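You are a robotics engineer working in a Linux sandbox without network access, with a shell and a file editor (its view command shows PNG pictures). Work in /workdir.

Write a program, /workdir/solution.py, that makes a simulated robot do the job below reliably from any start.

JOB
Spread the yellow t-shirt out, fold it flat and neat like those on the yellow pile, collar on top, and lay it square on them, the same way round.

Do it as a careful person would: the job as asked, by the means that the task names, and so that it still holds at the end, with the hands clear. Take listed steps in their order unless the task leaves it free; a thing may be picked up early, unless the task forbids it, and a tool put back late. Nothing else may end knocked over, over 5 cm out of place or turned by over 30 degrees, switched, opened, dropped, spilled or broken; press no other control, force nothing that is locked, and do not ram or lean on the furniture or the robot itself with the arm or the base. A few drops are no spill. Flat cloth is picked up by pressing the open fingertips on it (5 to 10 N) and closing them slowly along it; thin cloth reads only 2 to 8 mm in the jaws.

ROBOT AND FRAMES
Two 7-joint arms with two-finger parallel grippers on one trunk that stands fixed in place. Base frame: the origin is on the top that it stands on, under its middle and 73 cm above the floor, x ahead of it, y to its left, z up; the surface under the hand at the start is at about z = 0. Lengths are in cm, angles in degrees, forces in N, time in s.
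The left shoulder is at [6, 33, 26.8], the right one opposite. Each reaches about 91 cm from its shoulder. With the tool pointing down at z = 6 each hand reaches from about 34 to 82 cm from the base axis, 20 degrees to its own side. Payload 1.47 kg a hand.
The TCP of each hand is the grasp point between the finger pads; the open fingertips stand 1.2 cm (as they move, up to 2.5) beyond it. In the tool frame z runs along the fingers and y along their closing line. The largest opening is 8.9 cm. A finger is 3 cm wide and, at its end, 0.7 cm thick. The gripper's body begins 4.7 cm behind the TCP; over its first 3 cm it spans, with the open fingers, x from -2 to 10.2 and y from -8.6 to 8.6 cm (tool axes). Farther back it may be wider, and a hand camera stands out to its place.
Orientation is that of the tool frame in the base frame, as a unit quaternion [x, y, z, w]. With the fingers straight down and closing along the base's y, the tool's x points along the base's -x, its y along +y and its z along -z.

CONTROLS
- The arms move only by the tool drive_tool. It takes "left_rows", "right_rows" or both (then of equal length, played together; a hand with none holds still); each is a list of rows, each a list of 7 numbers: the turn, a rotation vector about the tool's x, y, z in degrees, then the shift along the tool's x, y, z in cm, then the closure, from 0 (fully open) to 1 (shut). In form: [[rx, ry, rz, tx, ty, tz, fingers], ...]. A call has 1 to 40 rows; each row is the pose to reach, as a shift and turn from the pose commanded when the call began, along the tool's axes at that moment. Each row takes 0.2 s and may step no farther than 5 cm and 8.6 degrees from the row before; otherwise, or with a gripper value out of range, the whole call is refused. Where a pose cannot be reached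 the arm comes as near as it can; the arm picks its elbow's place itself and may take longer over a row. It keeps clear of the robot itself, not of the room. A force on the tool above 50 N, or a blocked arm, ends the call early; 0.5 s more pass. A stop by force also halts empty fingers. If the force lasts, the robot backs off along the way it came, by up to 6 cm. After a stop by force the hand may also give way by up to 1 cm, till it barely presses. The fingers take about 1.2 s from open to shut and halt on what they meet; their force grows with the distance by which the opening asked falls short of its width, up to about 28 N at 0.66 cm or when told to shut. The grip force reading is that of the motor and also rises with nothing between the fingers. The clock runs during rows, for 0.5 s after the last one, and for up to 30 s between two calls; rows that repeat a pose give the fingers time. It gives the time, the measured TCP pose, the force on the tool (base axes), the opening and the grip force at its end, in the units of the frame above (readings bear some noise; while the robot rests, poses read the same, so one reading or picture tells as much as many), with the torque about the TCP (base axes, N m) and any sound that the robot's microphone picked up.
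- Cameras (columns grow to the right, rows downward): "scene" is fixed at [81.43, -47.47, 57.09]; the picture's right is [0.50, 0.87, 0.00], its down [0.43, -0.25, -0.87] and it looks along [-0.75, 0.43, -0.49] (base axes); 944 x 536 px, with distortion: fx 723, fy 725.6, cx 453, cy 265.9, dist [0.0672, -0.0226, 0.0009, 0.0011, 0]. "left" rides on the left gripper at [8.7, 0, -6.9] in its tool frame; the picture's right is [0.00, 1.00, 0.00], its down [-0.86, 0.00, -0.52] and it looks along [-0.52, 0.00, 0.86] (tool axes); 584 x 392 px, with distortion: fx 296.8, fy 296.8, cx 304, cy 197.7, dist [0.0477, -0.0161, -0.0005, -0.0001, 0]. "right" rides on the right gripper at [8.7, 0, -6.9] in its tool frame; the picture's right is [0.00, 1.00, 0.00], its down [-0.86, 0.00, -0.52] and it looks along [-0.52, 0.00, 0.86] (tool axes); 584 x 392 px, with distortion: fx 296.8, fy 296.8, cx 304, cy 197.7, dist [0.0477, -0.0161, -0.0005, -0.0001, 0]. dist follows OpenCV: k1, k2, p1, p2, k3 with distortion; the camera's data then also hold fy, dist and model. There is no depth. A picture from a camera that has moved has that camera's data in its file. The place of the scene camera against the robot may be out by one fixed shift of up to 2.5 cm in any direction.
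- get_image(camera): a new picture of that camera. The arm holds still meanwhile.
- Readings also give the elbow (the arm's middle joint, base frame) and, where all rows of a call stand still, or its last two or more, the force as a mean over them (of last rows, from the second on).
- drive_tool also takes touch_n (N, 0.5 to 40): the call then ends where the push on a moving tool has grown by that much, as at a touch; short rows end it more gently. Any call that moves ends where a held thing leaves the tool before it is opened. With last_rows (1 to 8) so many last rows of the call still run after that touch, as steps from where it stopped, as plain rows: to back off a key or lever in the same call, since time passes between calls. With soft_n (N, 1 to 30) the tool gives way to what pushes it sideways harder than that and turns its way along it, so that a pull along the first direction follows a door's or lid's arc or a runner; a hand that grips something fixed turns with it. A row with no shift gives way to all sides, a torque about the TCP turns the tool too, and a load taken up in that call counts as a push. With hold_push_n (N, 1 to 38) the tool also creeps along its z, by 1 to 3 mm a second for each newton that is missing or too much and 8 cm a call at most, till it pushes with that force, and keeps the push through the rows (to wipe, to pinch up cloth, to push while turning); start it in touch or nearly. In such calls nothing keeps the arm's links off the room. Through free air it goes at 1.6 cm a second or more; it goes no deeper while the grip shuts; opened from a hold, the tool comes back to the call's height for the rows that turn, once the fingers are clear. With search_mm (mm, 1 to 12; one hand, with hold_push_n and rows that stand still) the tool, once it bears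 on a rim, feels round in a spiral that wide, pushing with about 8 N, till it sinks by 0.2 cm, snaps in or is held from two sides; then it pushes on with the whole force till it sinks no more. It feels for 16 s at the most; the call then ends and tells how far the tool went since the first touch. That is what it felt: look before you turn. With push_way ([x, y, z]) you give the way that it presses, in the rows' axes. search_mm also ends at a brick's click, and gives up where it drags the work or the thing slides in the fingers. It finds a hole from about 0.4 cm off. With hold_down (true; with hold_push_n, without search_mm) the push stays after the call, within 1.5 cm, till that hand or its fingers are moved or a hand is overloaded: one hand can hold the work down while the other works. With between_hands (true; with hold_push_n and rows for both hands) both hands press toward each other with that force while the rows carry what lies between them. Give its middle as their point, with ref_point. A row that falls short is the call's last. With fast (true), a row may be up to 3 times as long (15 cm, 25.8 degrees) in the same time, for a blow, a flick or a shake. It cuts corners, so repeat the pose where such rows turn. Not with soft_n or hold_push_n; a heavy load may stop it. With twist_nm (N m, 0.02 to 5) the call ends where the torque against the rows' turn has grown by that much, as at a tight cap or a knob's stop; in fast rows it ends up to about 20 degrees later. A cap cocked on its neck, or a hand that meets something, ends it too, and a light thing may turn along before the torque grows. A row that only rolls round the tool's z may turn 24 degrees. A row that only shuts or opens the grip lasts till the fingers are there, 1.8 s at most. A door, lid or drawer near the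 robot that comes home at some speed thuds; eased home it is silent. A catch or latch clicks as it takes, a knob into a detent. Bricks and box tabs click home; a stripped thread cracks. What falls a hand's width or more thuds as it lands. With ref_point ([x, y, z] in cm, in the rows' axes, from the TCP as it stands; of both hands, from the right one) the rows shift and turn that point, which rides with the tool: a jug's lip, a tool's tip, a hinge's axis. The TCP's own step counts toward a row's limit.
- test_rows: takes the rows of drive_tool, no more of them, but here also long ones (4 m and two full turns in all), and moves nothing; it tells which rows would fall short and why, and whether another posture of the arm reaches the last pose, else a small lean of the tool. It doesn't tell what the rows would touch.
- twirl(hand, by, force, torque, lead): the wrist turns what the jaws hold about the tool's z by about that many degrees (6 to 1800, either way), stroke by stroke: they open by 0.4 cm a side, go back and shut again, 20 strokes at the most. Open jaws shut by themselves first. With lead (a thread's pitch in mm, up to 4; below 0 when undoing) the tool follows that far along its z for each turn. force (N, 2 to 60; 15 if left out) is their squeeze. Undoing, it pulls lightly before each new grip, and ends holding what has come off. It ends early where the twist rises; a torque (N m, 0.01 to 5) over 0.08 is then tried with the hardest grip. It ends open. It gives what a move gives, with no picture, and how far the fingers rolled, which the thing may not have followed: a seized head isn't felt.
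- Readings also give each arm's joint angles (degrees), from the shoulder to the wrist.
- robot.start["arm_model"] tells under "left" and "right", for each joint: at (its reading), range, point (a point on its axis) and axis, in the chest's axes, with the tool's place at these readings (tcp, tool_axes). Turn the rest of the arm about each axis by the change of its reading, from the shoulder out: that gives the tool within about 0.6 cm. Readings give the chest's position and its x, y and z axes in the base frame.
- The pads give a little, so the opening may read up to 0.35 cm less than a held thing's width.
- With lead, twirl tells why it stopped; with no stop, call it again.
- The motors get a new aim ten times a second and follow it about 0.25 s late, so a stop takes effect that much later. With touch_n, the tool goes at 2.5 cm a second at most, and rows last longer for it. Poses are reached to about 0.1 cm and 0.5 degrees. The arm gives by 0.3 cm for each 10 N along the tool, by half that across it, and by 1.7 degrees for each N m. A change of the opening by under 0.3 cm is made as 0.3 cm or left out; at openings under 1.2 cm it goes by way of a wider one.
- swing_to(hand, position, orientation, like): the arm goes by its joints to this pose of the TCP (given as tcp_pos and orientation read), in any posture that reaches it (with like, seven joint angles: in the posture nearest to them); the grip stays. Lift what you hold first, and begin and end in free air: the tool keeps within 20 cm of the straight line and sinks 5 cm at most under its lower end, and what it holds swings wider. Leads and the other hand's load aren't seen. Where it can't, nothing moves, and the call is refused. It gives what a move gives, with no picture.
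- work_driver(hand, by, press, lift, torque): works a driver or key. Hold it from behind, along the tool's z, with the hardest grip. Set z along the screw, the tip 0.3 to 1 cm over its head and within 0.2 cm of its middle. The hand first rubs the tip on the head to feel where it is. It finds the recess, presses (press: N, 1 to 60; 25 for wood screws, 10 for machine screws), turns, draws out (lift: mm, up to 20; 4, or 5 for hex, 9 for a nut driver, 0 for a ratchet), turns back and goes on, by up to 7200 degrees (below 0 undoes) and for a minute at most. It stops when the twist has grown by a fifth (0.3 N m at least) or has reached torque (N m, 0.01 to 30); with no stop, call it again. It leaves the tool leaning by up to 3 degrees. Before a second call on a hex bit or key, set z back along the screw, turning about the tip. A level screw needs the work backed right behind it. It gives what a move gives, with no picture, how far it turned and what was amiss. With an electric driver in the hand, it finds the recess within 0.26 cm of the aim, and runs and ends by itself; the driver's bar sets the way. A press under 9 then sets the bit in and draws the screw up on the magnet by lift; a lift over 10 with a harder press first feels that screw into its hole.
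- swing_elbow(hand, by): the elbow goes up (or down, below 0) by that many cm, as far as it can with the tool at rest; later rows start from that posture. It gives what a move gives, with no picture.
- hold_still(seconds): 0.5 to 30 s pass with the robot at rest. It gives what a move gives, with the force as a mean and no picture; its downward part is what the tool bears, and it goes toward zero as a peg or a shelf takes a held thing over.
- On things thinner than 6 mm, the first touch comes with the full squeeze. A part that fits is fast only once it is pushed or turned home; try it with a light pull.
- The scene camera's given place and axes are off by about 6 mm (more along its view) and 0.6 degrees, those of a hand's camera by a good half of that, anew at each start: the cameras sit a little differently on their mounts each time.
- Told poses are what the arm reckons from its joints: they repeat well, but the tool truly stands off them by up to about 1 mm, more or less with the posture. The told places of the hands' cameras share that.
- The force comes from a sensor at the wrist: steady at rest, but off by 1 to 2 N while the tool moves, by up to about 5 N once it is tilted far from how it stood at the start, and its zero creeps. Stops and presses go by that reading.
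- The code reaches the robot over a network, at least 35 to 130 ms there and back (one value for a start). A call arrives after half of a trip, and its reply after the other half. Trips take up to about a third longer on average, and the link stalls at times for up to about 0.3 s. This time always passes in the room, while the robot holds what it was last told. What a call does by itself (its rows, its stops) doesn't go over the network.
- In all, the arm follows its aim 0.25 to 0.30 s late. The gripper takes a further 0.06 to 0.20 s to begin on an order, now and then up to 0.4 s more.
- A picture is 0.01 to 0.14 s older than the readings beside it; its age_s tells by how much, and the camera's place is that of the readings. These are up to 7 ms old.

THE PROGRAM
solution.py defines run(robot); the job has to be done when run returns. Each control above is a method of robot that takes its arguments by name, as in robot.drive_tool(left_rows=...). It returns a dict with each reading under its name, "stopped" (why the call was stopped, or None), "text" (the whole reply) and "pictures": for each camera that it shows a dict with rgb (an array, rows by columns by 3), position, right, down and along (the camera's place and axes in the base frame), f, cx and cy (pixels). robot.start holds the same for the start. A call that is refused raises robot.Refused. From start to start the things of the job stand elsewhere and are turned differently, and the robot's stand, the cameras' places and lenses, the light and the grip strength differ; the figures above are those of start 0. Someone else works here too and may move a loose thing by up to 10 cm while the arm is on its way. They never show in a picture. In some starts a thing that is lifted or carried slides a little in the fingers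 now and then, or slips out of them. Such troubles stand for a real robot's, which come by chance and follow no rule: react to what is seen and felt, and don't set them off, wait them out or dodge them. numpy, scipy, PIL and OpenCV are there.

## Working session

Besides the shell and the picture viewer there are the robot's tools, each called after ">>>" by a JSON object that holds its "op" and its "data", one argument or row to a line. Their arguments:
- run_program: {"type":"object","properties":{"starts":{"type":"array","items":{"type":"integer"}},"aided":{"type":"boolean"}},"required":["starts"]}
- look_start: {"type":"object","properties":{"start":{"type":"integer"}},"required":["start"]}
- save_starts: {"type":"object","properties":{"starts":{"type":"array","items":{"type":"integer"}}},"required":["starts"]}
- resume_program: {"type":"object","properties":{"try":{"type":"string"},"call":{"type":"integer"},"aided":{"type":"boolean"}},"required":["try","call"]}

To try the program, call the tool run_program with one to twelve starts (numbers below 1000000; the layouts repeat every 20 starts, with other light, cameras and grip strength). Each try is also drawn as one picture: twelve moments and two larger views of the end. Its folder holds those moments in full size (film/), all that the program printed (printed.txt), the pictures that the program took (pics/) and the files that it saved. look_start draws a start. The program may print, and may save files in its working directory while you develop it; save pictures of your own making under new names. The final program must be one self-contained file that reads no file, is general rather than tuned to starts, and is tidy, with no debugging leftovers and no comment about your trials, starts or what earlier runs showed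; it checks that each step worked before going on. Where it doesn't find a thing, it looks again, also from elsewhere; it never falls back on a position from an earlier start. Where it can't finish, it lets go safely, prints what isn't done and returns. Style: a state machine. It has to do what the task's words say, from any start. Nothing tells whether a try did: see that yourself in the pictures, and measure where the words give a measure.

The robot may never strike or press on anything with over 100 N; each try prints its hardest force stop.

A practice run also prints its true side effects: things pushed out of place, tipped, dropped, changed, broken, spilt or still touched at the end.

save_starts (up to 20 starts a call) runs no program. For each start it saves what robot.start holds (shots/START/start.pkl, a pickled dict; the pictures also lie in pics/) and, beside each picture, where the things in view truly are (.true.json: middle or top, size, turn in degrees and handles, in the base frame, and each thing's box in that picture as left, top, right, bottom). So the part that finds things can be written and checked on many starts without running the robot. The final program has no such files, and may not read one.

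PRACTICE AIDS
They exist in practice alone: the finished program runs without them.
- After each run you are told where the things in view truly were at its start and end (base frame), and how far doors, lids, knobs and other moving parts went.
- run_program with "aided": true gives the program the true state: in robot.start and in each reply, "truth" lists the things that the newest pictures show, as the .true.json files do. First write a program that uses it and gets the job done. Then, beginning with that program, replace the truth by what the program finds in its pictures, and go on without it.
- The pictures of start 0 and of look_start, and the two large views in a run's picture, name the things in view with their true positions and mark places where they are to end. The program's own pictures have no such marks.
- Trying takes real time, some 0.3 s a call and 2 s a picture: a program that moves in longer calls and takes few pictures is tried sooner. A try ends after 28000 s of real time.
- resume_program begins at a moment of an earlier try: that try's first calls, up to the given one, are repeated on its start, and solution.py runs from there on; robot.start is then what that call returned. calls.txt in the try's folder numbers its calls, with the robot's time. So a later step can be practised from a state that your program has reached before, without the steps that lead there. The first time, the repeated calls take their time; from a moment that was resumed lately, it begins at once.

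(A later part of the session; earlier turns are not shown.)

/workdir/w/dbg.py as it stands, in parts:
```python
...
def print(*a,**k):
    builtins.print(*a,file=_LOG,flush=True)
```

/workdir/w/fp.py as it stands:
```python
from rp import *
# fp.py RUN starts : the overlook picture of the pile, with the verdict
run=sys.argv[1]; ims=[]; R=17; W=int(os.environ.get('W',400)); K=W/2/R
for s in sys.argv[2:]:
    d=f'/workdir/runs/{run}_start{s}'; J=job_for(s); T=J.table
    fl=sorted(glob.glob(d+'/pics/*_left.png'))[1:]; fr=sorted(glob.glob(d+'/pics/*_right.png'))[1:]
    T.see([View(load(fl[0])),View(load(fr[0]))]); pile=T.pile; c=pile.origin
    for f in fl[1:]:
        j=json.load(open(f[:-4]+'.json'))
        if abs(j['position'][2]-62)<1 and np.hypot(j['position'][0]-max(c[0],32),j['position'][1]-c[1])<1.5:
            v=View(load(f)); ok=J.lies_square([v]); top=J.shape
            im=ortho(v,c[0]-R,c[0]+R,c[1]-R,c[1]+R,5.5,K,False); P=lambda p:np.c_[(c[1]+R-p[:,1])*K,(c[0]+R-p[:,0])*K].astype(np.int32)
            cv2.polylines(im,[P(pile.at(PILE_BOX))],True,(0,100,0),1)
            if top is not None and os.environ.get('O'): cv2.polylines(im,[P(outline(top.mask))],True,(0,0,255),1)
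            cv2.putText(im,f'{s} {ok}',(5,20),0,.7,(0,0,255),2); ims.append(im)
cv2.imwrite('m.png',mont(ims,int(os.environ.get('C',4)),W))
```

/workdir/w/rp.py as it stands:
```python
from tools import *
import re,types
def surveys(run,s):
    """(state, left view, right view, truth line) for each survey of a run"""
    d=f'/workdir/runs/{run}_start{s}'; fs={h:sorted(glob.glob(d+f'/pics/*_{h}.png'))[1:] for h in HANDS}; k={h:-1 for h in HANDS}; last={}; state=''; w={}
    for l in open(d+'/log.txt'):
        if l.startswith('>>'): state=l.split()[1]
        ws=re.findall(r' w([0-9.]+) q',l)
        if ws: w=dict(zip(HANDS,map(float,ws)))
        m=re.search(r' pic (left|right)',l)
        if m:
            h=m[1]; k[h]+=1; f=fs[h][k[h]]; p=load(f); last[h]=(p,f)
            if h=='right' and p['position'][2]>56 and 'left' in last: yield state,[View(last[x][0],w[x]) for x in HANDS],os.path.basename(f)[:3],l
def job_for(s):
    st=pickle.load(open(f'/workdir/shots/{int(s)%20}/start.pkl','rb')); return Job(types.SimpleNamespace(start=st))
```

>>> {"op": "run_program", "data": {
  "starts": [61,64,65,66,68,70,72,73,74,75,77,79],
  "aided": false
}}

```text
start 61: the program ran to its end; ended at 748 s after 302 calls; force stops 0; side effects: none; picture: runs/033_start61/film.png
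truly, at the start (base frame, cm): yellow t-shirt middle [32.7, -11.2, 2.8], its own corners (two of the hem, then the upper outer ends) [[29.2, -15.0, 0.2], [30.1, -8.9, 0.2], [25.9, -7.7, 1.0], [35.5, -17.6, 0.1]], the middle of its top edge [38.1, -8.1, 1.5], 20% lying open; gift candle tin middle [42.0, -39.0, 2.3], turned -90.0 degrees; gift candle middle [51.0, -39.0, 1.8], turned -90.0 degrees; candle tin lid middle [33.0, -39.0, 0.7], turned -90.0 degrees; folded yellow t-shirt middle [27.1, 23.4, 3.1], turned -83.0 degrees; pink gift tray middle [53.0, -57.5, 1.5], turned -90.0 degrees; folded yellow t-shirt middle [27.3, 23.0, 1.0], turned -85.0 degrees; leaf cloth middle [23.4, -56.2, 2.1], its own corners [[13.5, -55.0, 1.0], [22.3, -52.9, 0.1], [38.9, -49.9, 1.0], [23.4, -67.2, 0.2]], 28% lying open
truly, at the end (base frame, cm): yellow t-shirt middle [26.0, 23.5, 5.5], its own corners (two of the hem, then the upper outer ends) [[36.6, 25.9, 6.4], [37.4, 21.6, 5.2], [24.1, 26.0, 5.0], [26.1, 17.7, 5.6]], the middle of its top edge [35.8, 24.8, 6.8], 24% lying open; leaf cloth middle [23.4, -56.2, 2.1], its own corners [[13.5, -55.0, 1.0], [22.3, -52.9, 0.1], [38.9, -49.9, 1.0], [23.4, -67.2, 0.2]], 28% lying open; gift candle tin middle [42.0, -39.0, 2.3], turned -90.0 degrees; candle tin lid middle [33.0, -39.0, 0.7], turned -90.0 degrees; gift candle middle [51.0, -39.0, 1.8], turned -90.0 degrees; pink gift tray middle [53.0, -57.5, 1.5], turned -90.0 degrees

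start 64: the program ran to its end; ended at 908 s after 385 calls; force stops 0; side effects: none; picture: runs/033_start64/film.png
truly, at the start (base frame, cm): yellow t-shirt middle [27.0, -12.8, 2.8], its own corners (two of the hem, then the upper outer ends) [[23.3, -16.4, 0.2], [24.5, -10.4, 0.2], [20.4, -9.0, 1.0], [29.5, -19.3, 0.1]], the middle of its top edge [32.5, -10.0, 1.5], 20% lying open; gift candle tin middle [37.0, -44.0, 2.3], turned -90.0 degrees; gift candle middle [46.0, -44.0, 1.8], turned -90.0 degrees; candle tin lid middle [28.0, -44.0, 0.7], turned -90.0 degrees; pink gift tray middle [48.0, -62.5, 1.5], turned -90.0 degrees; leaf cloth middle [18.4, -61.2, 2.1], its own corners [[8.5, -60.0, 1.0], [17.3, -57.9, 0.1], [33.9, -54.9, 1.0], [18.4, -72.2, 0.2]], 28% lying open; folded yellow t-shirt middle [22.7, 15.5, 3.1], turned -101.0 degrees; folded yellow t-shirt middle [22.3, 14.4, 1.0], turned -104.0 degrees
truly, at the end (base frame, cm): yellow t-shirt middle [21.9, 17.0, 5.3], its own corners (two of the hem, then the upper outer ends) [[32.2, 15.1, 5.2], [32.9, 11.7, 5.0], [22.0, 21.9, 5.0], [22.6, 10.0, 5.6]], the middle of its top edge [31.9, 14.0, 5.2], 25% lying open; gift candle tin middle [37.0, -44.0, 2.3], turned -90.0 degrees; gift candle middle [46.0, -44.0, 1.8], turned -90.0 degrees; candle tin lid middle [28.0, -44.0, 0.7], turned -90.0 degrees; pink gift tray middle [48.0, -62.5, 1.5], turned -90.0 degrees; leaf cloth middle [18.4, -61.2, 2.1], its own corners [[8.5, -60.0, 1.0], [17.3, -57.9, 0.1], [33.9, -54.9, 1.0], [18.4, -72.2, 0.2]], 28% lying open

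start 65: the program ran to its end; ended at 1014 s after 414 calls; force stops 0; side effects: none; picture: runs/033_start65/film.png
truly, at the start (base frame, cm): yellow t-shirt middle [36.3, -20.3, 2.8], its own corners (two of the hem, then the upper outer ends) [[32.6, -23.9, 0.2], [33.8, -17.9, 0.2], [29.7, -16.4, 1.0], [38.7, -26.8, 0.1]], the middle of its top edge [41.9, -17.5, 1.5], 20% lying open; candle tin lid middle [38.0, -44.0, 0.7], turned -90.0 degrees; gift candle tin middle [47.0, -44.0, 2.3], turned -90.0 degrees; gift candle middle [56.0, -44.0, 1.8], turned -90.0 degrees; leaf cloth middle [28.4, -61.2, 2.1], its own corners [[18.5, -60.0, 1.0], [27.3, -57.9, 0.1], [43.9, -54.9, 1.0], [28.4, -72.2, 0.2]], 28% lying open; pink gift tray middle [58.0, -62.5, 1.5], turned -90.0 degrees; folded yellow t-shirt middle [29.0, 24.8, 3.1], turned -94.0 degrees; folded yellow t-shirt middle [28.8, 23.6, 1.0], turned -96.0 degrees
truly, at the end (base frame, cm): yellow t-shirt middle [28.5, 24.5, 5.3], its own corners (two of the hem, then the upper outer ends) [[39.7, 26.3, 4.8], [39.7, 21.3, 4.8], [27.6, 24.9, 4.6], [28.9, 17.9, 5.5]], the middle of its top edge [38.9, 23.6, 5.6], 26% lying open; candle tin lid middle [38.0, -44.0, 0.7], turned -90.0 degrees; leaf cloth middle [28.4, -61.2, 2.1], its own corners [[18.5, -60.0, 1.0], [27.3, -57.9, 0.1], [43.9, -54.9, 1.0], [28.4, -72.2, 0.2]], 28% lying open; gift candle tin middle [47.0, -44.0, 2.3], turned -90.0 degrees

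start 66: the program ran to its end; ended at 394 s after 171 calls; force stops 0; side effects: none; picture: runs/033_start66/film.png
truly, at the start (base frame, cm): yellow t-shirt middle [31.7, -18.8, 2.8], its own corners (two of the hem, then the upper outer ends) [[27.5, -21.8, 0.2], [29.5, -16.0, 0.2], [25.7, -14.0, 1.0], [33.1, -25.5, 0.1]], the middle of its top edge [37.6, -16.8, 1.6], 20% lying open; candle tin lid middle [38.0, -44.0, 0.7], turned -90.0 degrees; gift candle tin middle [47.0, -44.0, 2.3], turned -90.0 degrees; gift candle middle [56.0, -44.0, 1.8], turned -90.0 degrees; leaf cloth middle [28.4, -61.2, 2.1], its own corners [[18.5, -60.0, 1.0], [27.3, -57.9, 0.1], [43.9, -54.9, 1.0], [28.4, -72.2, 0.2]], 28% lying open; pink gift tray middle [58.0, -62.5, 1.5], turned -90.0 degrees; folded yellow t-shirt middle [29.6, 24.0, 3.1], turned -101.0 degrees
truly, at the end (base frame, cm): yellow t-shirt middle [28.0, 24.6, 5.2], its own corners (two of the hem, then the upper outer ends) [[39.5, 23.8, 5.1], [38.6, 20.7, 5.4], [29.4, 30.3, 5.1], [28.4, 19.0, 5.5]], the middle of its top edge [37.0, 20.7, 5.7], 26% lying open; candle tin lid middle [38.0, -44.0, 0.7], turned -90.0 degrees; leaf cloth middle [28.4, -61.2, 2.1], its own corners [[18.5, -60.0, 1.0], [27.3, -57.9, 0.1], [43.9, -54.9, 1.0], [28.4, -72.2, 0.2]], 28% lying open; gift candle tin middle [47.0, -44.0, 2.3], turned -90.0 degrees; gift candle middle [56.0, -44.0, 1.8], turned -90.0 degrees; pink gift tray middle [58.0, -62.5, 1.5], turned -90.0 degrees

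start 68: the program ran to its end; ended at 364 s after 160 calls; force stops 0; side effects: none; picture: runs/033_start68/film.png
truly, at the start (base frame, cm): yellow t-shirt middle [33.3, -17.4, 2.8], its own corners (two of the hem, then the upper outer ends) [[29.4, -20.8, 0.2], [30.9, -14.8, 0.2], [26.9, -13.2, 1.0], [35.4, -24.0, 0.1]], the middle of its top edge [39.0, -14.9, 1.5], 20% lying open; candle tin lid middle [38.0, -44.0, 0.7], turned -90.0 degrees; gift candle tin middle [47.0, -44.0, 2.3], turned -90.0 degrees; folded yellow t-shirt middle [29.9, 16.4, 3.1], turned -105.0 degrees; leaf cloth middle [28.4, -61.2, 2.1], its own corners [[18.4, -60.0, 1.0], [27.3, -57.9, 0.1], [43.9, -54.9, 1.0], [28.4, -72.2, 0.2]], 28% lying open; folded yellow t-shirt middle [29.5, 15.6, 1.0], turned -107.0 degrees; gift candle middle [56.0, -44.0, 1.8], turned -90.0 degrees
truly, at the end (base frame, cm): yellow t-shirt middle [28.5, 17.6, 5.3], its own corners (two of the hem, then the upper outer ends) [[38.7, 16.7, 5.0], [38.4, 12.6, 4.9], [26.6, 20.9, 5.2], [29.9, 12.9, 5.4]], the middle of its top edge [38.7, 13.8, 4.9], 26% lying open; candle tin lid middle [38.0, -44.0, 0.7], turned -90.0 degrees; leaf cloth middle [28.4, -61.2, 2.1], its own corners [[18.4, -60.0, 1.0], [27.3, -57.9, 0.1], [43.9, -54.9, 1.0], [28.4, -72.2, 0.2]], 28% lying open; gift candle tin middle [47.0, -44.0, 2.3], turned -90.0 degrees; gift candle middle [56.0, -44.0, 1.8], turned -90.0 degrees

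start 70: the program ran to its end; ended at 578 s after 249 calls; force stops 0; side effects: none; picture: runs/033_start70/film.png
truly, at the start (base frame, cm): yellow t-shirt middle [30.6, -6.9, 2.8], its own corners (two of the hem, then the upper outer ends) [[26.5, -10.1, 0.2], [28.3, -4.2, 0.2], [24.4, -2.3, 1.0], [32.3, -13.6, 0.1]], the middle of its top edge [36.4, -4.7, 1.5], 20% lying open; folded yellow t-shirt middle [29.5, 23.6, 3.1], turned -74.0 degrees; candle tin lid middle [38.0, -39.0, 0.7], turned -90.0 degrees; gift candle tin middle [47.0, -39.0, 2.3], turned -90.0 degrees; folded yellow t-shirt middle [29.7, 23.3, 1.0], turned -77.0 degrees; gift candle middle [56.0, -39.0, 1.8], turned -90.0 degrees
truly, at the end (base frame, cm): yellow t-shirt middle [27.6, 23.9, 5.4], its own corners (two of the hem, then the upper outer ends) [[37.6, 28.4, 4.6], [38.6, 22.2, 4.7], [26.0, 27.4, 5.1], [31.0, 18.9, 5.5]], the middle of its top edge [37.9, 25.7, 5.2], 25% lying open; leaf cloth middle [28.4, -56.2, 2.1], its own corners [[18.5, -55.0, 1.0], [27.3, -52.9, 0.1], [43.9, -49.9, 1.0], [28.4, -67.2, 0.2]], 28% lying open; candle tin lid middle [38.0, -39.0, 0.7], turned -90.0 degrees; gift candle tin middle [47.0, -39.0, 2.3], turned -90.0 degrees; gift candle middle [56.0, -39.0, 1.8], turned -90.0 degrees; pink gift tray middle [58.0, -57.5, 1.5], turned -90.0 degrees

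start 72: the program ran to its end; ended at 544 s after 230 calls; force stops 0; side effects: none; picture: runs/033_start72/film.png
truly, at the start (base frame, cm): yellow t-shirt middle [30.8, -11.5, 2.8], its own corners (two of the hem, then the upper outer ends) [[26.6, -14.4, 0.2], [28.8, -8.6, 0.2], [25.0, -6.5, 1.0], [32.1, -18.2, 0.1]], the middle of its top edge [36.8, -9.6, 1.5], 20% lying open; gift candle tin middle [47.0, -44.0, 2.3], turned -90.0 degrees; candle tin lid middle [38.0, -44.0, 0.7], turned -90.0 degrees; gift candle middle [56.0, -44.0, 1.8], turned -90.0 degrees; pink gift tray middle [58.0, -62.5, 1.5], turned -90.0 degrees; leaf cloth middle [28.4, -61.2, 2.1], its own corners [[18.5, -60.0, 1.0], [27.3, -57.9, 0.1], [43.9, -54.9, 1.0], [28.4, -72.2, 0.2]], 28% lying open; folded yellow t-shirt middle [30.5, 25.4, 3.1], turned -77.0 degrees; folded yellow t-shirt middle [30.7, 25.2, 1.0], turned -80.0 degrees
truly, at the end (base frame, cm): yellow t-shirt middle [28.6, 26.1, 5.4], its own corners (two of the hem, then the upper outer ends) [[37.7, 30.4, 5.3], [38.9, 24.7, 4.8], [29.8, 21.6, 5.0], [29.7, 21.6, 5.8]], the middle of its top edge [38.8, 30.2, 5.2], 26% lying open; candle tin lid middle [38.0, -44.0, 0.7], turned -90.0 degrees; leaf cloth middle [28.4, -61.2, 2.1], its own corners [[18.5, -60.0, 1.0], [27.3, -57.9, 0.1], [43.9, -54.9, 1.0], [28.4, -72.2, 0.2]], 28% lying open; gift candle tin middle [47.0, -44.0, 2.3], turned -90.0 degrees

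start 73: the program ran to its end; ended at 379 s after 162 calls; force stops 0; side effects: none; picture: runs/033_start73/film.png
truly, at the start (base frame, cm): yellow t-shirt middle [29.7, -20.8, 2.8], its own corners (two of the hem, then the upper outer ends) [[25.5, -23.8, 0.2], [27.5, -18.0, 0.2], [23.6, -16.0, 1.0], [31.2, -27.5, 0.1]], the middle of its top edge [35.5, -18.7, 1.5], 20% lying open; candle tin lid middle [38.0, -44.0, 0.7], turned -90.0 degrees; gift candle tin middle [47.0, -44.0, 2.3], turned -90.0 degrees; leaf cloth middle [28.4, -61.2, 2.1], its own corners [[18.5, -60.0, 1.0], [27.3, -57.9, 0.1], [43.9, -54.9, 1.0], [28.4, -72.2, 0.2]], 28% lying open; gift candle middle [56.0, -44.0, 1.8], turned -90.0 degrees; pink gift tray middle [58.0, -62.5, 1.5], turned -90.0 degrees; folded yellow t-shirt middle [32.8, 19.3, 3.1], turned -79.0 degrees; folded yellow t-shirt middle [33.0, 19.1, 1.0], turned -82.0 degrees
truly, at the end (base frame, cm): yellow t-shirt middle [32.4, 18.0, 5.3], its own corners (two of the hem, then the upper outer ends) [[44.1, 21.8, 5.3], [42.7, 20.3, 5.8], [33.0, 22.9, 5.1], [34.6, 12.0, 5.7]], the middle of its top edge [41.1, 22.1, 5.3], 26% lying open; candle tin lid middle [38.0, -44.0, 0.7], turned -90.0 degrees; leaf cloth middle [28.4, -61.2, 2.1], its own corners [[18.5, -60.0, 1.0], [27.3, -57.9, 0.1], [43.9, -54.9, 1.0], [28.4, -72.2, 0.2]], 28% lying open; gift candle tin middle [47.0, -44.0, 2.3], turned -90.0 degrees

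start 74: the program ran to its end; ended at 338 s after 154 calls; force stops 0; side effects: none; picture: runs/033_start74/film.png
truly, at the start (base frame, cm): yellow t-shirt middle [30.4, -2.8, 2.8], its own corners (two of the hem, then the upper outer ends) [[26.2, -5.7, 0.2], [28.4, 0.1, 0.2], [24.6, 2.2, 1.0], [31.8, -9.5, 0.1]], the middle of its top edge [36.4, -0.9, 1.6], 20% lying open; gift candle tin middle [47.0, -34.0, 2.3], turned -90.0 degrees; candle tin lid middle [38.0, -34.0, 0.7], turned -90.0 degrees; folded yellow t-shirt middle [29.4, 37.8, 3.1], turned -90.0 degrees; gift candle middle [56.0, -34.0, 1.8], turned -90.0 degrees; folded yellow t-shirt middle [29.3, 36.9, 1.0], turned -93.0 degrees; leaf cloth middle [28.4, -51.2, 2.1], its own corners [[18.5, -50.0, 1.0], [27.3, -47.9, 0.1], [43.9, -44.9, 1.0], [28.4, -62.2, 0.2]], 28% lying open
truly, at the end (base frame, cm): yellow t-shirt middle [29.0, 38.3, 5.2], its own corners (two of the hem, then the upper outer ends) [[40.1, 38.8, 5.2], [41.7, 33.4, 5.2], [27.9, 43.0, 5.1], [29.9, 32.2, 5.5]], the middle of its top edge [38.4, 37.1, 5.4], 27% lying open

start 75: the program ran to its end; ended at 346 s after 152 calls; force stops 0; side effects: none; picture: runs/033_start75/film.png
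truly, at the start (base frame, cm): yellow t-shirt middle [31.3, -9.6, 2.8], its own corners (two of the hem, then the upper outer ends) [[27.2, -12.6, 0.2], [29.2, -6.8, 0.2], [25.4, -4.7, 1.0], [32.8, -16.3, 0.1]], the middle of its top edge [37.3, -7.6, 1.5], 20% lying open; candle tin lid middle [38.0, -34.0, 0.7], turned -90.0 degrees; gift candle tin middle [47.0, -34.0, 2.3], turned -90.0 degrees; gift candle middle [56.0, -34.0, 1.8], turned -90.0 degrees; leaf cloth middle [28.4, -51.2, 2.1], its own corners [[18.5, -50.0, 1.0], [27.3, -47.9, 0.1], [43.9, -44.9, 1.0], [28.4, -62.2, 0.2]], 28% lying open; folded yellow t-shirt middle [30.2, 33.3, 3.1], turned -94.0 degrees
truly, at the end (base frame, cm): yellow t-shirt middle [30.3, 34.2, 5.3], its own corners (two of the hem, then the upper outer ends) [[41.1, 34.4, 5.5], [42.0, 29.5, 5.2], [29.4, 39.7, 5.1], [31.5, 27.1, 5.7]], the middle of its top edge [40.1, 33.1, 5.0], 26% lying open; leaf cloth middle [28.4, -51.2, 2.1], its own corners [[18.5, -50.0, 1.0], [27.3, -47.9, 0.1], [43.9, -44.9, 1.0], [28.4, -62.2, 0.2]], 28% lying open; candle tin lid middle [38.0, -34.0, 0.7], turned -90.0 degrees; gift candle tin middle [47.0, -34.0, 2.3], turned -90.0 degrees; pink gift tray middle [58.0, -52.5, 1.5], turned -90.0 degrees; gift candle middle [56.0, -34.0, 1.8], turned -90.0 degrees

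start 77: the program ran to its end; ended at 484 s after 205 calls; force stops 0; side effects: none; picture: runs/033_start77/film.png
truly, at the start (base frame, cm): yellow t-shirt middle [32.4, -15.7, 2.8], its own corners (two of the hem, then the upper outer ends) [[28.5, -19.1, 0.2], [30.0, -13.2, 0.2], [26.0, -11.5, 1.0], [34.5, -22.3, 0.1]], the middle of its top edge [38.1, -13.2, 1.5], 20% lying open; candle tin lid middle [38.0, -39.0, 0.7], turned -90.0 degrees; gift candle tin middle [47.0, -39.0, 2.3], turned -90.0 degrees; gift candle middle [56.0, -39.0, 1.8], turned -90.0 degrees; leaf cloth middle [28.4, -56.2, 2.1], its own corners [[18.5, -55.0, 1.0], [27.3, -52.9, 0.1], [43.9, -49.9, 1.0], [28.4, -67.2, 0.2]], 28% lying open; folded yellow t-shirt middle [29.9, 24.7, 3.1], turned -102.0 degrees; folded yellow t-shirt middle [29.6, 23.7, 1.0], turned -105.0 degrees
truly, at the end (base frame, cm): yellow t-shirt middle [29.4, 25.2, 5.3], its own corners (two of the hem, then the upper outer ends) [[41.1, 24.3, 5.1], [39.8, 19.7, 4.8], [29.8, 30.3, 5.1], [28.8, 19.9, 5.5]], the middle of its top edge [39.4, 24.5, 5.8], 26% lying open; leaf cloth middle [28.4, -56.2, 2.1], its own corners [[18.5, -55.0, 1.0], [27.3, -52.9, 0.1], [43.9, -49.9, 1.0], [28.4, -67.2, 0.2]], 28% lying open; candle tin lid middle [38.0, -39.0, 0.7], turned -90.0 degrees; gift candle tin middle [47.0, -39.0, 2.3], turned -90.0 degrees; pink gift tray middle [58.0, -57.5, 1.5], turned -90.0 degrees

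start 79: the program ran to its end; ended at 381 s after 166 calls; force stops 0; side effects: none; picture: runs/033_start79/film.png
truly, at the start (base frame, cm): yellow t-shirt middle [27.3, -16.4, 2.8], its own corners (two of the hem, then the upper outer ends) [[22.9, -19.1, 0.2], [25.4, -13.5, 0.2], [21.8, -11.1, 1.0], [28.2, -23.3, 0.1]], the middle of its top edge [33.4, -15.0, 1.5], 20% lying open; gift candle tin middle [47.0, -44.0, 2.3], turned -90.0 degrees; candle tin lid middle [38.0, -44.0, 0.7], turned -90.0 degrees; gift candle middle [56.0, -44.0, 1.8], turned -90.0 degrees; leaf cloth middle [28.4, -61.2, 2.1], its own corners [[18.5, -60.0, 1.0], [27.3, -57.9, 0.1], [43.9, -54.9, 1.0], [28.4, -72.2, 0.2]], 28% lying open; pink gift tray middle [58.0, -62.5, 1.5], turned -90.0 degrees; folded yellow t-shirt middle [28.5, 20.3, 3.1], turned -80.0 degrees; folded yellow t-shirt middle [28.7, 20.1, 1.0], turned -83.0 degrees
truly, at the end (base frame, cm): yellow t-shirt middle [27.3, 19.6, 5.3], its own corners (two of the hem, then the upper outer ends) [[37.1, 24.7, 5.0], [36.5, 20.9, 4.7], [28.1, 21.5, 4.6], [28.1, 15.1, 5.5]], the middle of its top edge [37.6, 23.7, 5.3], 26% lying open
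```

```bash
cd /workdir/w; O=1 W=400 python3 fp.py 033 61 64 65 66 68 70 72 73 74 75 77 79; cp m.png m2.png; W=400 python3 fp.py 033 61 64 65 66 68 70 72 73 74 75 77 79; cd ..; python3 - <<'E'
import glob,re
for f in sorted(glob.glob('runs/033_start*/log.txt')):
    seq=[]
    for l in open(f):
        if l.startswith('>>'):
            s=l.split()[1]
            m={'take_tips':'T','take_edge':'e','lay_out':'L','draw_out':'D','lay_diagonal':'G','fold_sides':'F','recover':'R!','smooth_hem':'s','stack':'K','turn_strip':'t','fold_in_half':'H','draw_near':'n','clear_pile':'C','pat_flat':'P'}.get(s)
            if m: seq.append(m)
        elif l.startswith('== area'): seq.append('('+l.split()[2]+')')
        elif l.startswith(('Setback','Done','Not','Trace','== square')): seq.append(' <'+l.strip()[:60].replace('Setback: ','')+'> ')
    print(f[9:-8],''.join(seq))
E
```

```text
start61 (0.2)DG(0.69)eTL(0.72)eL(0.69)eTL(0.58)DG(0.68)eL(0.92)s(0.94)s(0.93)eL(0.95)s(0.96)eL(0.88)eL(0.97)eL(0.95)s(0.97)FtHKP <== square True (array([0.1, 0. ]), -2)>  <Done: the folded t-shirt lies on the pile.> 
start64 (0.21)DG(0.67)eL(0.9)s(0.94)eL(0.9)eL(0.92)s(0.95)eL(0.94)s(0.96)eL(0.98)F <a move was cut short: out of reach> R!(0.73)eL(0.82)eL(0.93)eL(0.98)F <a move was cut short: out of reach> R!(0.74)eL(0.96)DG(0.66)eL(0.99)FtHKP <== square True (array([0. , 0.2]), -4)>  <Done: the folded t-shirt lies on the pile.> 
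start65 (0.21)DG(0.53)eL(0.92)s(0.95)s(0.98)e <a move was cut short: out of reach> R!(0.97)s(0.97)s(0.96)eL <the right hand holds no cloth> R!G(0.64)eTL(0.75)eL(0.95)eL(0.92)eL(0.95)s(0.99)eL(0.85)eL(0.88)s(0.92)s(0.95)eL(0.95)s(0.96)F <a move was cut short: out of reach> R!(0.72)eL(0.98)s(0.99)FtHKP <== square True (array([ 0.1, -0.1]), 0)>  <Done: the folded t-shirt lies on the pile.> 
start66 (0.21)DG(0.68)eL(0.89)s(0.95)s(0.97)eL(0.98)FtHKP <== square True (array([-0.2, -0. ]), -5)>  <Done: the folded t-shirt lies on the pile.> 
start68 (0.22)DG(0.67)eL(0.97)s(1.0)FtHnKP <== square True (array([-0.2, -0.1]), -3)>  <Done: the folded t-shirt lies on the pile.> 
start70 (0.21)DG(0.69)eL(0.91)s(0.95)s(0.94)eL(0.96)eL(0.82)eL(0.91)s <a move was cut short: out of reach> R!(0.91)s <a move was cut short: out of reach> R!(0.91)eL(0.97)s(0.99)s(0.99)FtHKP <== square True (array([-0.5,  0.5]), -3)>  <Done: the folded t-shirt lies on the pile.> 
start72 (0.21)DG(0.7)eL(0.9)s(0.93)s(0.94)eL(0.88)eL(0.95)eL(0.97)s(0.99)eL(0.98)FtHKP <== square True (array([-0.2,  0.5]), -3)>  <Done: the folded t-shirt lies on the pile.> 
start73 (0.21)DG(0.5)eTL(0.44)eL(0.97)FtHKP <== square True (array([-0.1, -0.4]), 3)>  <Done: the folded t-shirt lies on the pile.> 
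start74 (0.21)DG(0.69)eL(0.95)s(0.98)FtHKP <== square False (array([-0.1,  0.6]), -6)>  <== square True (array([1.8, 0. ]), -5)>  <Done: the folded t-shirt lies on the pile.> 
start75 (0.21)DG(0.69)eL(0.95)s(0.98)FtHKP <== square True (array([-0.2,  0.5]), -4)>  <Done: the folded t-shirt lies on the pile.> 
start77 (0.21)DG(0.75)eL(0.9)s(0.92)s(0.9)eL(0.93)s(0.94)eL(0.92)s(0.95)FtHKP <== square True (array([-0.1,  0.1]), 1)>  <Done: the folded t-shirt lies on the pile.> 
start79 (0.21)DG(0.6)eL(0.97)s(1.02)eL(1.02)FtHKP <== square False None>  <== square True (array([ 0.2, -0.1]), 1)>  <Done: the folded t-shirt lies on the pile.> 
```

View /workdir/w/m.png

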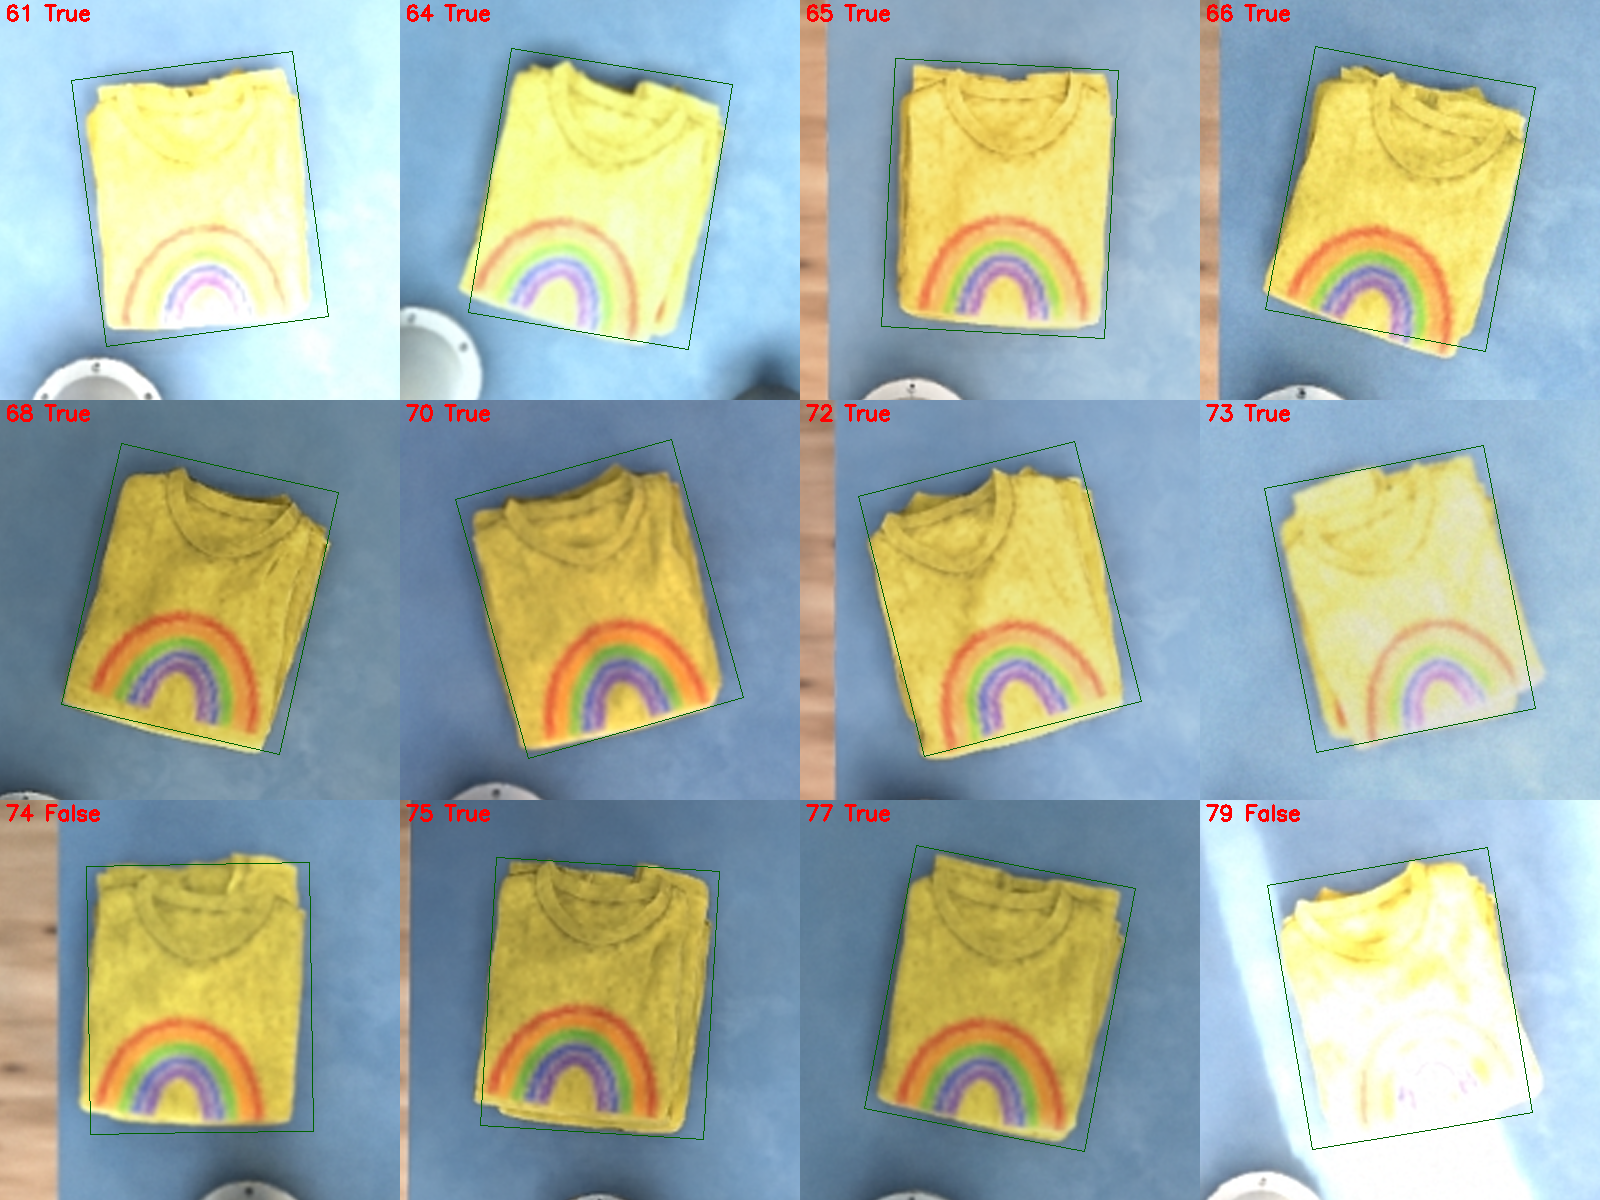

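```bash
cd /workdir; for s in 64 65 70; do echo "=== $s"; grep -B3 "Setback: a move" runs/033_start$s/log.txt | cut -c1-620 | grep -v "^--"; done
```

```text
=== 64
  #167 swing0 t=401.0 R=2359 |l [13.39, -15.54, 15.3] F[-0.2, -0.2, -0.5] w3.44 q=[69, 10, 14, 118, -7, 53, 15] e=[8, 23, 55] |r [27.41, -38.45, 15.55] F[-0.1, -0.4, 0.2] w3.4 q=[-15, -55, -2, 171, 1, 61, 56] e=[-14, -28, 48]
  #168 drive3 t=402.2 R=2362 |l [12.79, -15.98, 7.52] F[-0.4, -0.1, -0.6] w3.44 q=[70, 18, 14, 121, -12, 43, 20] e=[10, 19, 53] |r [27.52, -38.36, 5.89] F[0.1, -0.4, 0.5] w3.44 q=[-14, -36, -2, 181, 2, 32, 56] e=[-7, -30, 54] left hand out of reach, approached as far as the arm can: row 3 (row 3: the arm would meet the other arm; short by 1.6 cm and 0.0 degrees)
  #169 drive3 t=403.1 R=2367 |l [12.8, -16.0, 7.32] F[-0.1, -0.1, -0.5] w3.44 q=[70, 19, 14, 121, -12, 42, 20] e=[10, 19, 53] |r [27.56, -38.34, 3.68] F[-0.3, 0.0, 0.9] w3.4 q=[-5, -28, -18, 181, -15, 23, 65] e=[-3, -34, 55] left hand out of reach, approached as far as the arm can: row 1 (row 1: the arm would meet the other arm; short by 3.6 cm and 0.0 degrees)
Setback: a move was cut short: out of reach
  #234 swing0 t=563.6 R=3140 |l [13.04, -10.53, 15.43] F[-0.1, 0.1, 0.0] w3.44 q=[47, 0, 36, 130, -5, 51, 6] e=[7, 28, 56] |r [26.91, -38.03, 15.44] F[-0.4, -0.1, 0.7] w3.36 q=[-15, -58, 0, 172, 2, 62, 64] e=[-15, -27, 47]
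  #235 drive2 t=564.9 R=3141 |l [12.93, -10.55, 5.87] F[0.0, 0.0, 0.0] w3.44 q=[49, 14, 33, 134, -19, 36, 17] e=[11, 23, 54] |r [27.05, -38.02, 5.96] F[-0.2, -0.5, 0.9] w3.36 q=[-27, -40, 22, 181, 26, 35, 49] e=[-6, -25, 53]
  #236 drive3 t=565.7 R=3143 |l [13.1, -10.51, 3.66] F[-0.3, 0.1, 0.2] w3.44 q=[50, 17, 31, 134, -23, 33, 20] e=[12, 21, 53] |r [27.04, -38.01, 5.67] F[-0.3, 0.2, 0.7] w3.36 q=[-28, -39, 24, 181, 28, 35, 48] e=[-6, -24, 53] right hand out of reach, approached as far as the arm can: row 1 (row 1: the arm would meet the robot's body; short by 2.0 cm and 0.0 degrees)
Setback: a move was cut short: out of reach
=== 65
  #79 swing0 t=198.2 R=1221 |l [18.14, -6.5, 15.5] F[0.6, 0.4, 0.4] w3.37 q=[60, -6, 14, 136, -2, 48, -15] e=[6, 31, 56] |r [27.46, -36.06, 15.29] F[0.5, -0.1, -0.6] w3.4 q=[-20, -58, 12, 172, 13, 62, 72] e=[-14, -24, 47]
  #80 drive2 t=199.3 R=1222 |l [18.5, -6.58, 5.99] F[0.5, 0.6, 1.0] w3.37 q=[59, 7, 14, 141, -11, 32, -9] e=[9, 25, 55] |r [27.67, -36.09, 6.01] F[0.4, 0.0, -1.3] w3.4 q=[-20, -39, 20, 181, 23, 34, 68] e=[-7, -26, 53]
  #81 drive3 t=200.2 R=1225 |l [18.58, -6.46, 3.59] F[0.2, 0.2, 0.9] w3.37 q=[59, 11, 14, 142, -13, 27, -7] e=[10, 24, 55] |r [27.68, -36.1, 5.44] F[0.4, 0.0, -0.7] w3.4 q=[-22, -37, 24, 181, 27, 33, 66] e=[-6, -26, 53] right hand out of reach, approached as far as the arm can: row 1 (row 1: the arm would meet the robot's body; short by 1.8 cm and 0.0 degrees)
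Setback: a move was cut short: out of reach
  #298 swing0 t=756.8 R=4102 |l [16.15, -3.33, 15.43] F[0.8, 0.1, 0.1] w3.4 q=[60, -13, 16, 143, 0, 48, -12] e=[4, 34, 57] |r [27.66, -32.08, 15.38] F[0.1, 0.0, -0.8] w3.44 q=[-2, -58, 5, 172, 5, 61, 85] e=[-16, -32, 47]
  #299 drive2 t=758.1 R=4104 |l [16.31, -3.56, 6.07] F[0.8, 0.6, 0.1] w3.4 q=[58, 1, 17, 148, -8, 31, -5] e=[8, 27, 56] |r [27.82, -32.1, 5.98] F[0.2, 0.2, -0.6] w3.44 q=[-10, -39, 22, 181, 23, 34, 76] e=[-8, -29, 53]
  #300 drive3 t=759.8 R=4109 |l [16.4, -3.49, 3.6] F[1.0, 0.4, 0.1] w3.4 q=[58, 6, 16, 148, -12, 26, -2] e=[9, 26, 56] |r [27.83, -32.06, 5.65] F[0.2, 0.0, -0.7] w3.44 q=[-11, -38, 24, 181, 26, 33, 74] e=[-8, -28, 53] right hand out of reach, approached as far as the arm can: row 1 (row 1: the arm would meet the robot's body; short by 2.1 cm and 0.0 degrees)
Setback: a move was cut short: out of reach
=== 70
  #125 drive7 t=317.4 R=2027 |l [31.61, 2.73, 38.65] F[-1.2, -0.1, 0.2] w5.08 q=[-21, -52, 47, 119, 34, 82, -18] e=[-12, 22, 48] |r [27.33, -8.12, 55.58] F[-0.4, -1.1, 0.8] w8.89 q=[25, -35, 23, 99, -9, 92, 45] e=[-7, -37, 53] left hand out of reach, approached as far as the arm can: row 3 (row 3: the arm would meet the other arm; short by 0.6 cm and 1.0 degrees)
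  #126 drive9 t=318.8 R=2029 |l [31.62, 2.72, 38.68] F[-1.2, 0.3, 0.2] w0.0 q=[-21, -52, 47, 119, 34, 82, -18] e=[-12, 22, 48] |r [27.33, -8.09, 55.58] F[-0.2, -0.8, 0.8] w8.89 q=[25, -35, 23, 99, -9, 92, 45] e=[-7, -37, 54] left hand out of reach, approached as far as the arm can: row 1 (row 1: the arm would meet the other arm; short by 4.3 cm and 4.0 degrees)
  #127 drive9 t=319.7 R=2031 |l [31.62, 2.72, 38.68] F[-1.3, 0.2, 0.1] w0.0 q=[-21, -52, 47, 119, 34, 82, -18] e=[-12, 22, 48] |r [27.33, -8.09, 55.58] F[-0.3, -0.9, 0.5] w8.89 q=[25, -35, 23, 99, -9, 92, 45] e=[-7, -37, 54] left hand out of reach, approached as far as the arm can: row 1 (row 1: the arm would meet the other arm; short by 4.3 cm and 4.0 degrees)
Setback: a move was cut short: out of reach
  #132 drive7 t=328.6 R=2049 |l [31.75, 2.7, 38.68] F[-1.2, 0.2, 0.3] w5.08 q=[-21, -51, 47, 119, 34, 82, -18] e=[-12, 22, 48] |r [27.04, -8.04, 55.67] F[-0.1, -1.0, 0.8] w8.89 q=[25, -36, 24, 99, -9, 92, 45] e=[-7, -37, 53] left hand out of reach, approached as far as the arm can: row 3 (row 3: the arm would meet the other arm; short by 0.6 cm and 1.0 degrees)
  #133 drive9 t=330.1 R=2052 |l [31.75, 2.71, 38.68] F[-1.3, 0.3, 0.2] w0.0 q=[-21, -51, 47, 119, 34, 82, -18] e=[-12, 22, 48] |r [27.05, -8.04, 55.67] F[-0.1, -0.9, 0.7] w8.89 q=[25, -36, 24, 99, -9, 92, 45] e=[-7, -37, 53] left hand out of reach, approached as far as the arm can: row 1 (row 1: the arm would meet the other arm; short by 4.3 cm and 4.0 degrees)
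  #134 drive9 t=330.9 R=2054 |l [31.75, 2.71, 38.68] F[-1.0, 0.4, 0.2] w0.0 q=[-21, -51, 47, 119, 34, 82, -18] e=[-12, 22, 48] |r [27.05, -8.04, 55.68] F[-0.3, -1.0, 0.7] w8.89 q=[25, -36, 24, 99, -9, 92, 45] e=[-7, -37, 53] left hand out of reach, approached as far as the arm can: row 1 (row 1: the arm would meet the other arm; short by 4.3 cm and 4.0 degrees)
Setback: a move was cut short: out of reach
```

```bash
cd /workdir; for s in 61 64 65 70 72 77 66 79; do echo "== $s"; grep -E "^== area|^>> (lay_out|smooth_hem|fold_sides|recover)" runs/033_start$s/log.txt | sed -E 's/pile \[[^]]*\] -?[0-9]+ //; s/== area //; s/>> lay_out.*/L/; s/>> smooth_hem.*/s/; s/>> fold_sides.*/F/; s/>> recover.*/R/; s/share //; s/miss //; s/, /,/g; s/ \[0\.[0-9]+,0\.[0-9]+\]//; s/False/F/g; s/True/T/g' | awk '{ if (length($0)<3) printf "%s ", $0; else print }' | awk '$2>0.8 || $3>0.8' | cut -c1-110; done; cat w/zz.py | head -20
```

```text
== 61
0.2 pile [26.9 23.6] 8
0.69 pile [26.9 23.6] 7
L 0.72 pile [26.9 23.6] 7
L 0.69 pile [26.8 23.6] 8
L 0.58 pile [26.9 23.7] 7
0.68 pile [26.8 23.6] 7
L 0.92 pile [26.9 23.6] 8
s 0.94 pile [26.8 23.6] 7
s 0.93 pile [26.8 23.6] 7
L 0.95 pile [26.8 23.6] 7
s 0.96 pile [26.8 23.6] 7
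L 0.88 pile [26.8 23.5] 7
L 0.97 pile [26.9 23.6] 7
L 0.95 pile [26.9 23.6] 7
s 0.97 pile [26.8 23.6] 7
== 64
0.21 pile [22.8 15.6] -9
0.67 pile [22.9 15.7] -10
L 0.9 pile [22.8 15.7] -10
s 0.94 pile [22.7 15.7] -10
L 0.9 pile [22.9 15.7] -10
L 0.92 pile [22.9 15.7] -9
s 0.95 pile [22.8 15.7] -10
L 0.94 pile [22.8 15.7] -10
s 0.96 pile [22.8 15.7] -10
L 0.98 pile [22.8 15.7] -10
F R 0.73 pile [22.8 15.7] -10
L 0.82 pile [22.8 15.7] -10
L 0.93 pile [22.8 15.6] -10
L 0.98 pile [22.8 15.6] -10
F R 0.74 pile [22.8 15.7] -10
L 0.96 pile [22.8 15.6] -10
0.66 pile [22.8 15.6] -10
L 0.99 pile [22.8 15.7] -10
== 65
0.21 pile [29.1 24.4] -3
0.53 pile [29.2 24.4] -3
L 0.92 pile [29.1 24.4] -3
s 0.95 pile [29.1 24.4] -3
s 0.98 pile [29.2 24.4] -3
R 0.97 pile [29.1 24.4] -3
s 0.97 pile [29.1 24.4] -3
s 0.96 pile [29.1 24.4] -2
L R 0.64 pile [29.1 24.4] -2
L 0.75 pile [29.2 24.4] -2
L 0.95 pile [29.1 24.3] -3
L 0.92 pile [29.1 24.3] -3
L 0.95 pile [29.1 24.4] -3
s 0.99 pile [29.1 24.4] -2
L 0.85 pile [29.1 24.4] -2
L 0.88 pile [29.2 24.4] -2
s 0.92 pile [29.1 24.4] -3
s 0.95 pile [29.1 24.4] -2
L 0.95 pile [29.1 24.4] -2
s 0.96 pile [29.2 24.4] -2
F R 0.72 pile [29.1 24.4] -3
L 0.98 pile [29.2 24.4] -2
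s 0.99 pile [29.1 24.4] -3
== 70
0.21 pile [29.4 23.6] 16
0.69 pile [29.5 23.5] 16
L 0.91 pile [29.5 23.6] 16
s 0.95 pile [29.6 23.6] 17
s 0.94 pile [29.6 23.6] 17
L 0.96 pile [29.4 23.5] 16
L 0.82 pile [29.4 23.6] 16
L 0.91 pile [29.6 23.6] 17
s R 0.91 pile [29.6 23.7] 17
s R 0.91 pile [29.6 23.7] 17
L 0.97 pile [29.4 23.5] 16
s 0.99 pile [29.4 23.6] 16
s 0.99 pile [29.6 23.6] 17
== 72
0.21 pile [30.1 25.8] 14
0.7 pile [29.9 25.8] 14
L 0.9 pile [30.  25.8] 15
s 0.93 pile [30.  25.8] 14
s 0.94 pile [30.  25.8] 14
L 0.88 pile [30.  25.9] 15
L 0.95 pile [30.  25.8] 14
L 0.97 pile [30.  25.8] 15
s 0.99 pile [30.  25.8] 14
L 0.98 pile [30.  25.7] 14
== 77
0.21 pile [30.2 24.8] -11
0.75 pile [29.9 24.8] -13
L 0.9 pile [30.3 24.9] -13
s 0.92 pile [30.2 24.8] -11
s 0.9 pile [30.2 24.8] -11
L 0.93 pile [30.2 24.8] -12
s 0.94 pile [30.2 24.8] -11
L 0.92 pile [30.2 24.8] -11
s 0.95 pile [30.  24.8] -12
== 66
0.21 pile [29.4 24. ] -11
0.68 pile [29.2 24. ] -12
L 0.89 pile [29.4 24. ] -11
s 0.95 pile [29.4 24. ] -11
s 0.97 pile [29.5 24.1] -10
L 0.98 pile [29.5 24. ] -10
== 79
0.21 pile [28.3 20.5] 10
0.6 pile [28.4 20.6] 12
L 0.97 pile [28.3 20.5] 10
s 1.02 pile [28.5 20.5] 11
L 1.02 pile [28.5 20.5] 11
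from rp import *
# zz.py RUN cols start:i,j : contrast-enhanced zoom of surveys
run=sys.argv[1]; ims=[]; R=float(os.environ.get('R',28)); off=eval(os.environ.get('OFF','(0,0)')); W=int(os.environ.get('W',470)); K=W/2/R
for a in sys.argv[3:]:
    s,_,sel=a.partition(':'); sel=[int(i) for i in sel.split(',')]
    d=f'/workdir/runs/{run}_start{s}'; fs=sorted(glob.glob(d+'/pics/*_right.png'))[1:]; k=-1; i=-1
    for l in open(d+'/log.txt'):
        if ' pic right' not in l: continue
        k+=1
        if json.load(open(fs[k][:-4]+'.json'))['position'][2]<56: continue
        i+=1
        if i not in sel: continue
        m=re.search(r'own (\[\[.*\]\]) neck (\[.*?\])',l); T=np.array(eval(m[1])+[eval(m[2])]) if m else np.zeros((0,3))
        c=(T[:4,:2].mean(0) if m else np.array([42,-12.]))+off
        im=ortho(View(load(fs[k])),c[0]-R,c[0]+R,c[1]-R,c[1]+R,.3,K,False)
        g=im.astype(np.float32); b=cv2.GaussianBlur(g,(0,0),K*.22); im=np.clip(b+1.6*(b-cv2.GaussianBlur(g,(0,0),K*1.5))-25,0,255).astype(np.uint8)
        for j,p in enumerate(T):
            q=(int((c[1]+R-p[1])*K),int((c[0]+R-p[0])*K)); cv2.circle(im,q,3,(0,0,255),-1); cv2.putText(im,'HhSsN'[j]+'%.1f'%p[2],(q[0]+4,q[1]-4),0,.5,(0,0,160),2)
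        cv2.putText(im,f'{s}.{i}',(5,20),0,.7,(255,255,255),2); ims.append(im)
cv2.imwrite('m.png',mont(ims,int(sys.argv[2]),W))
```

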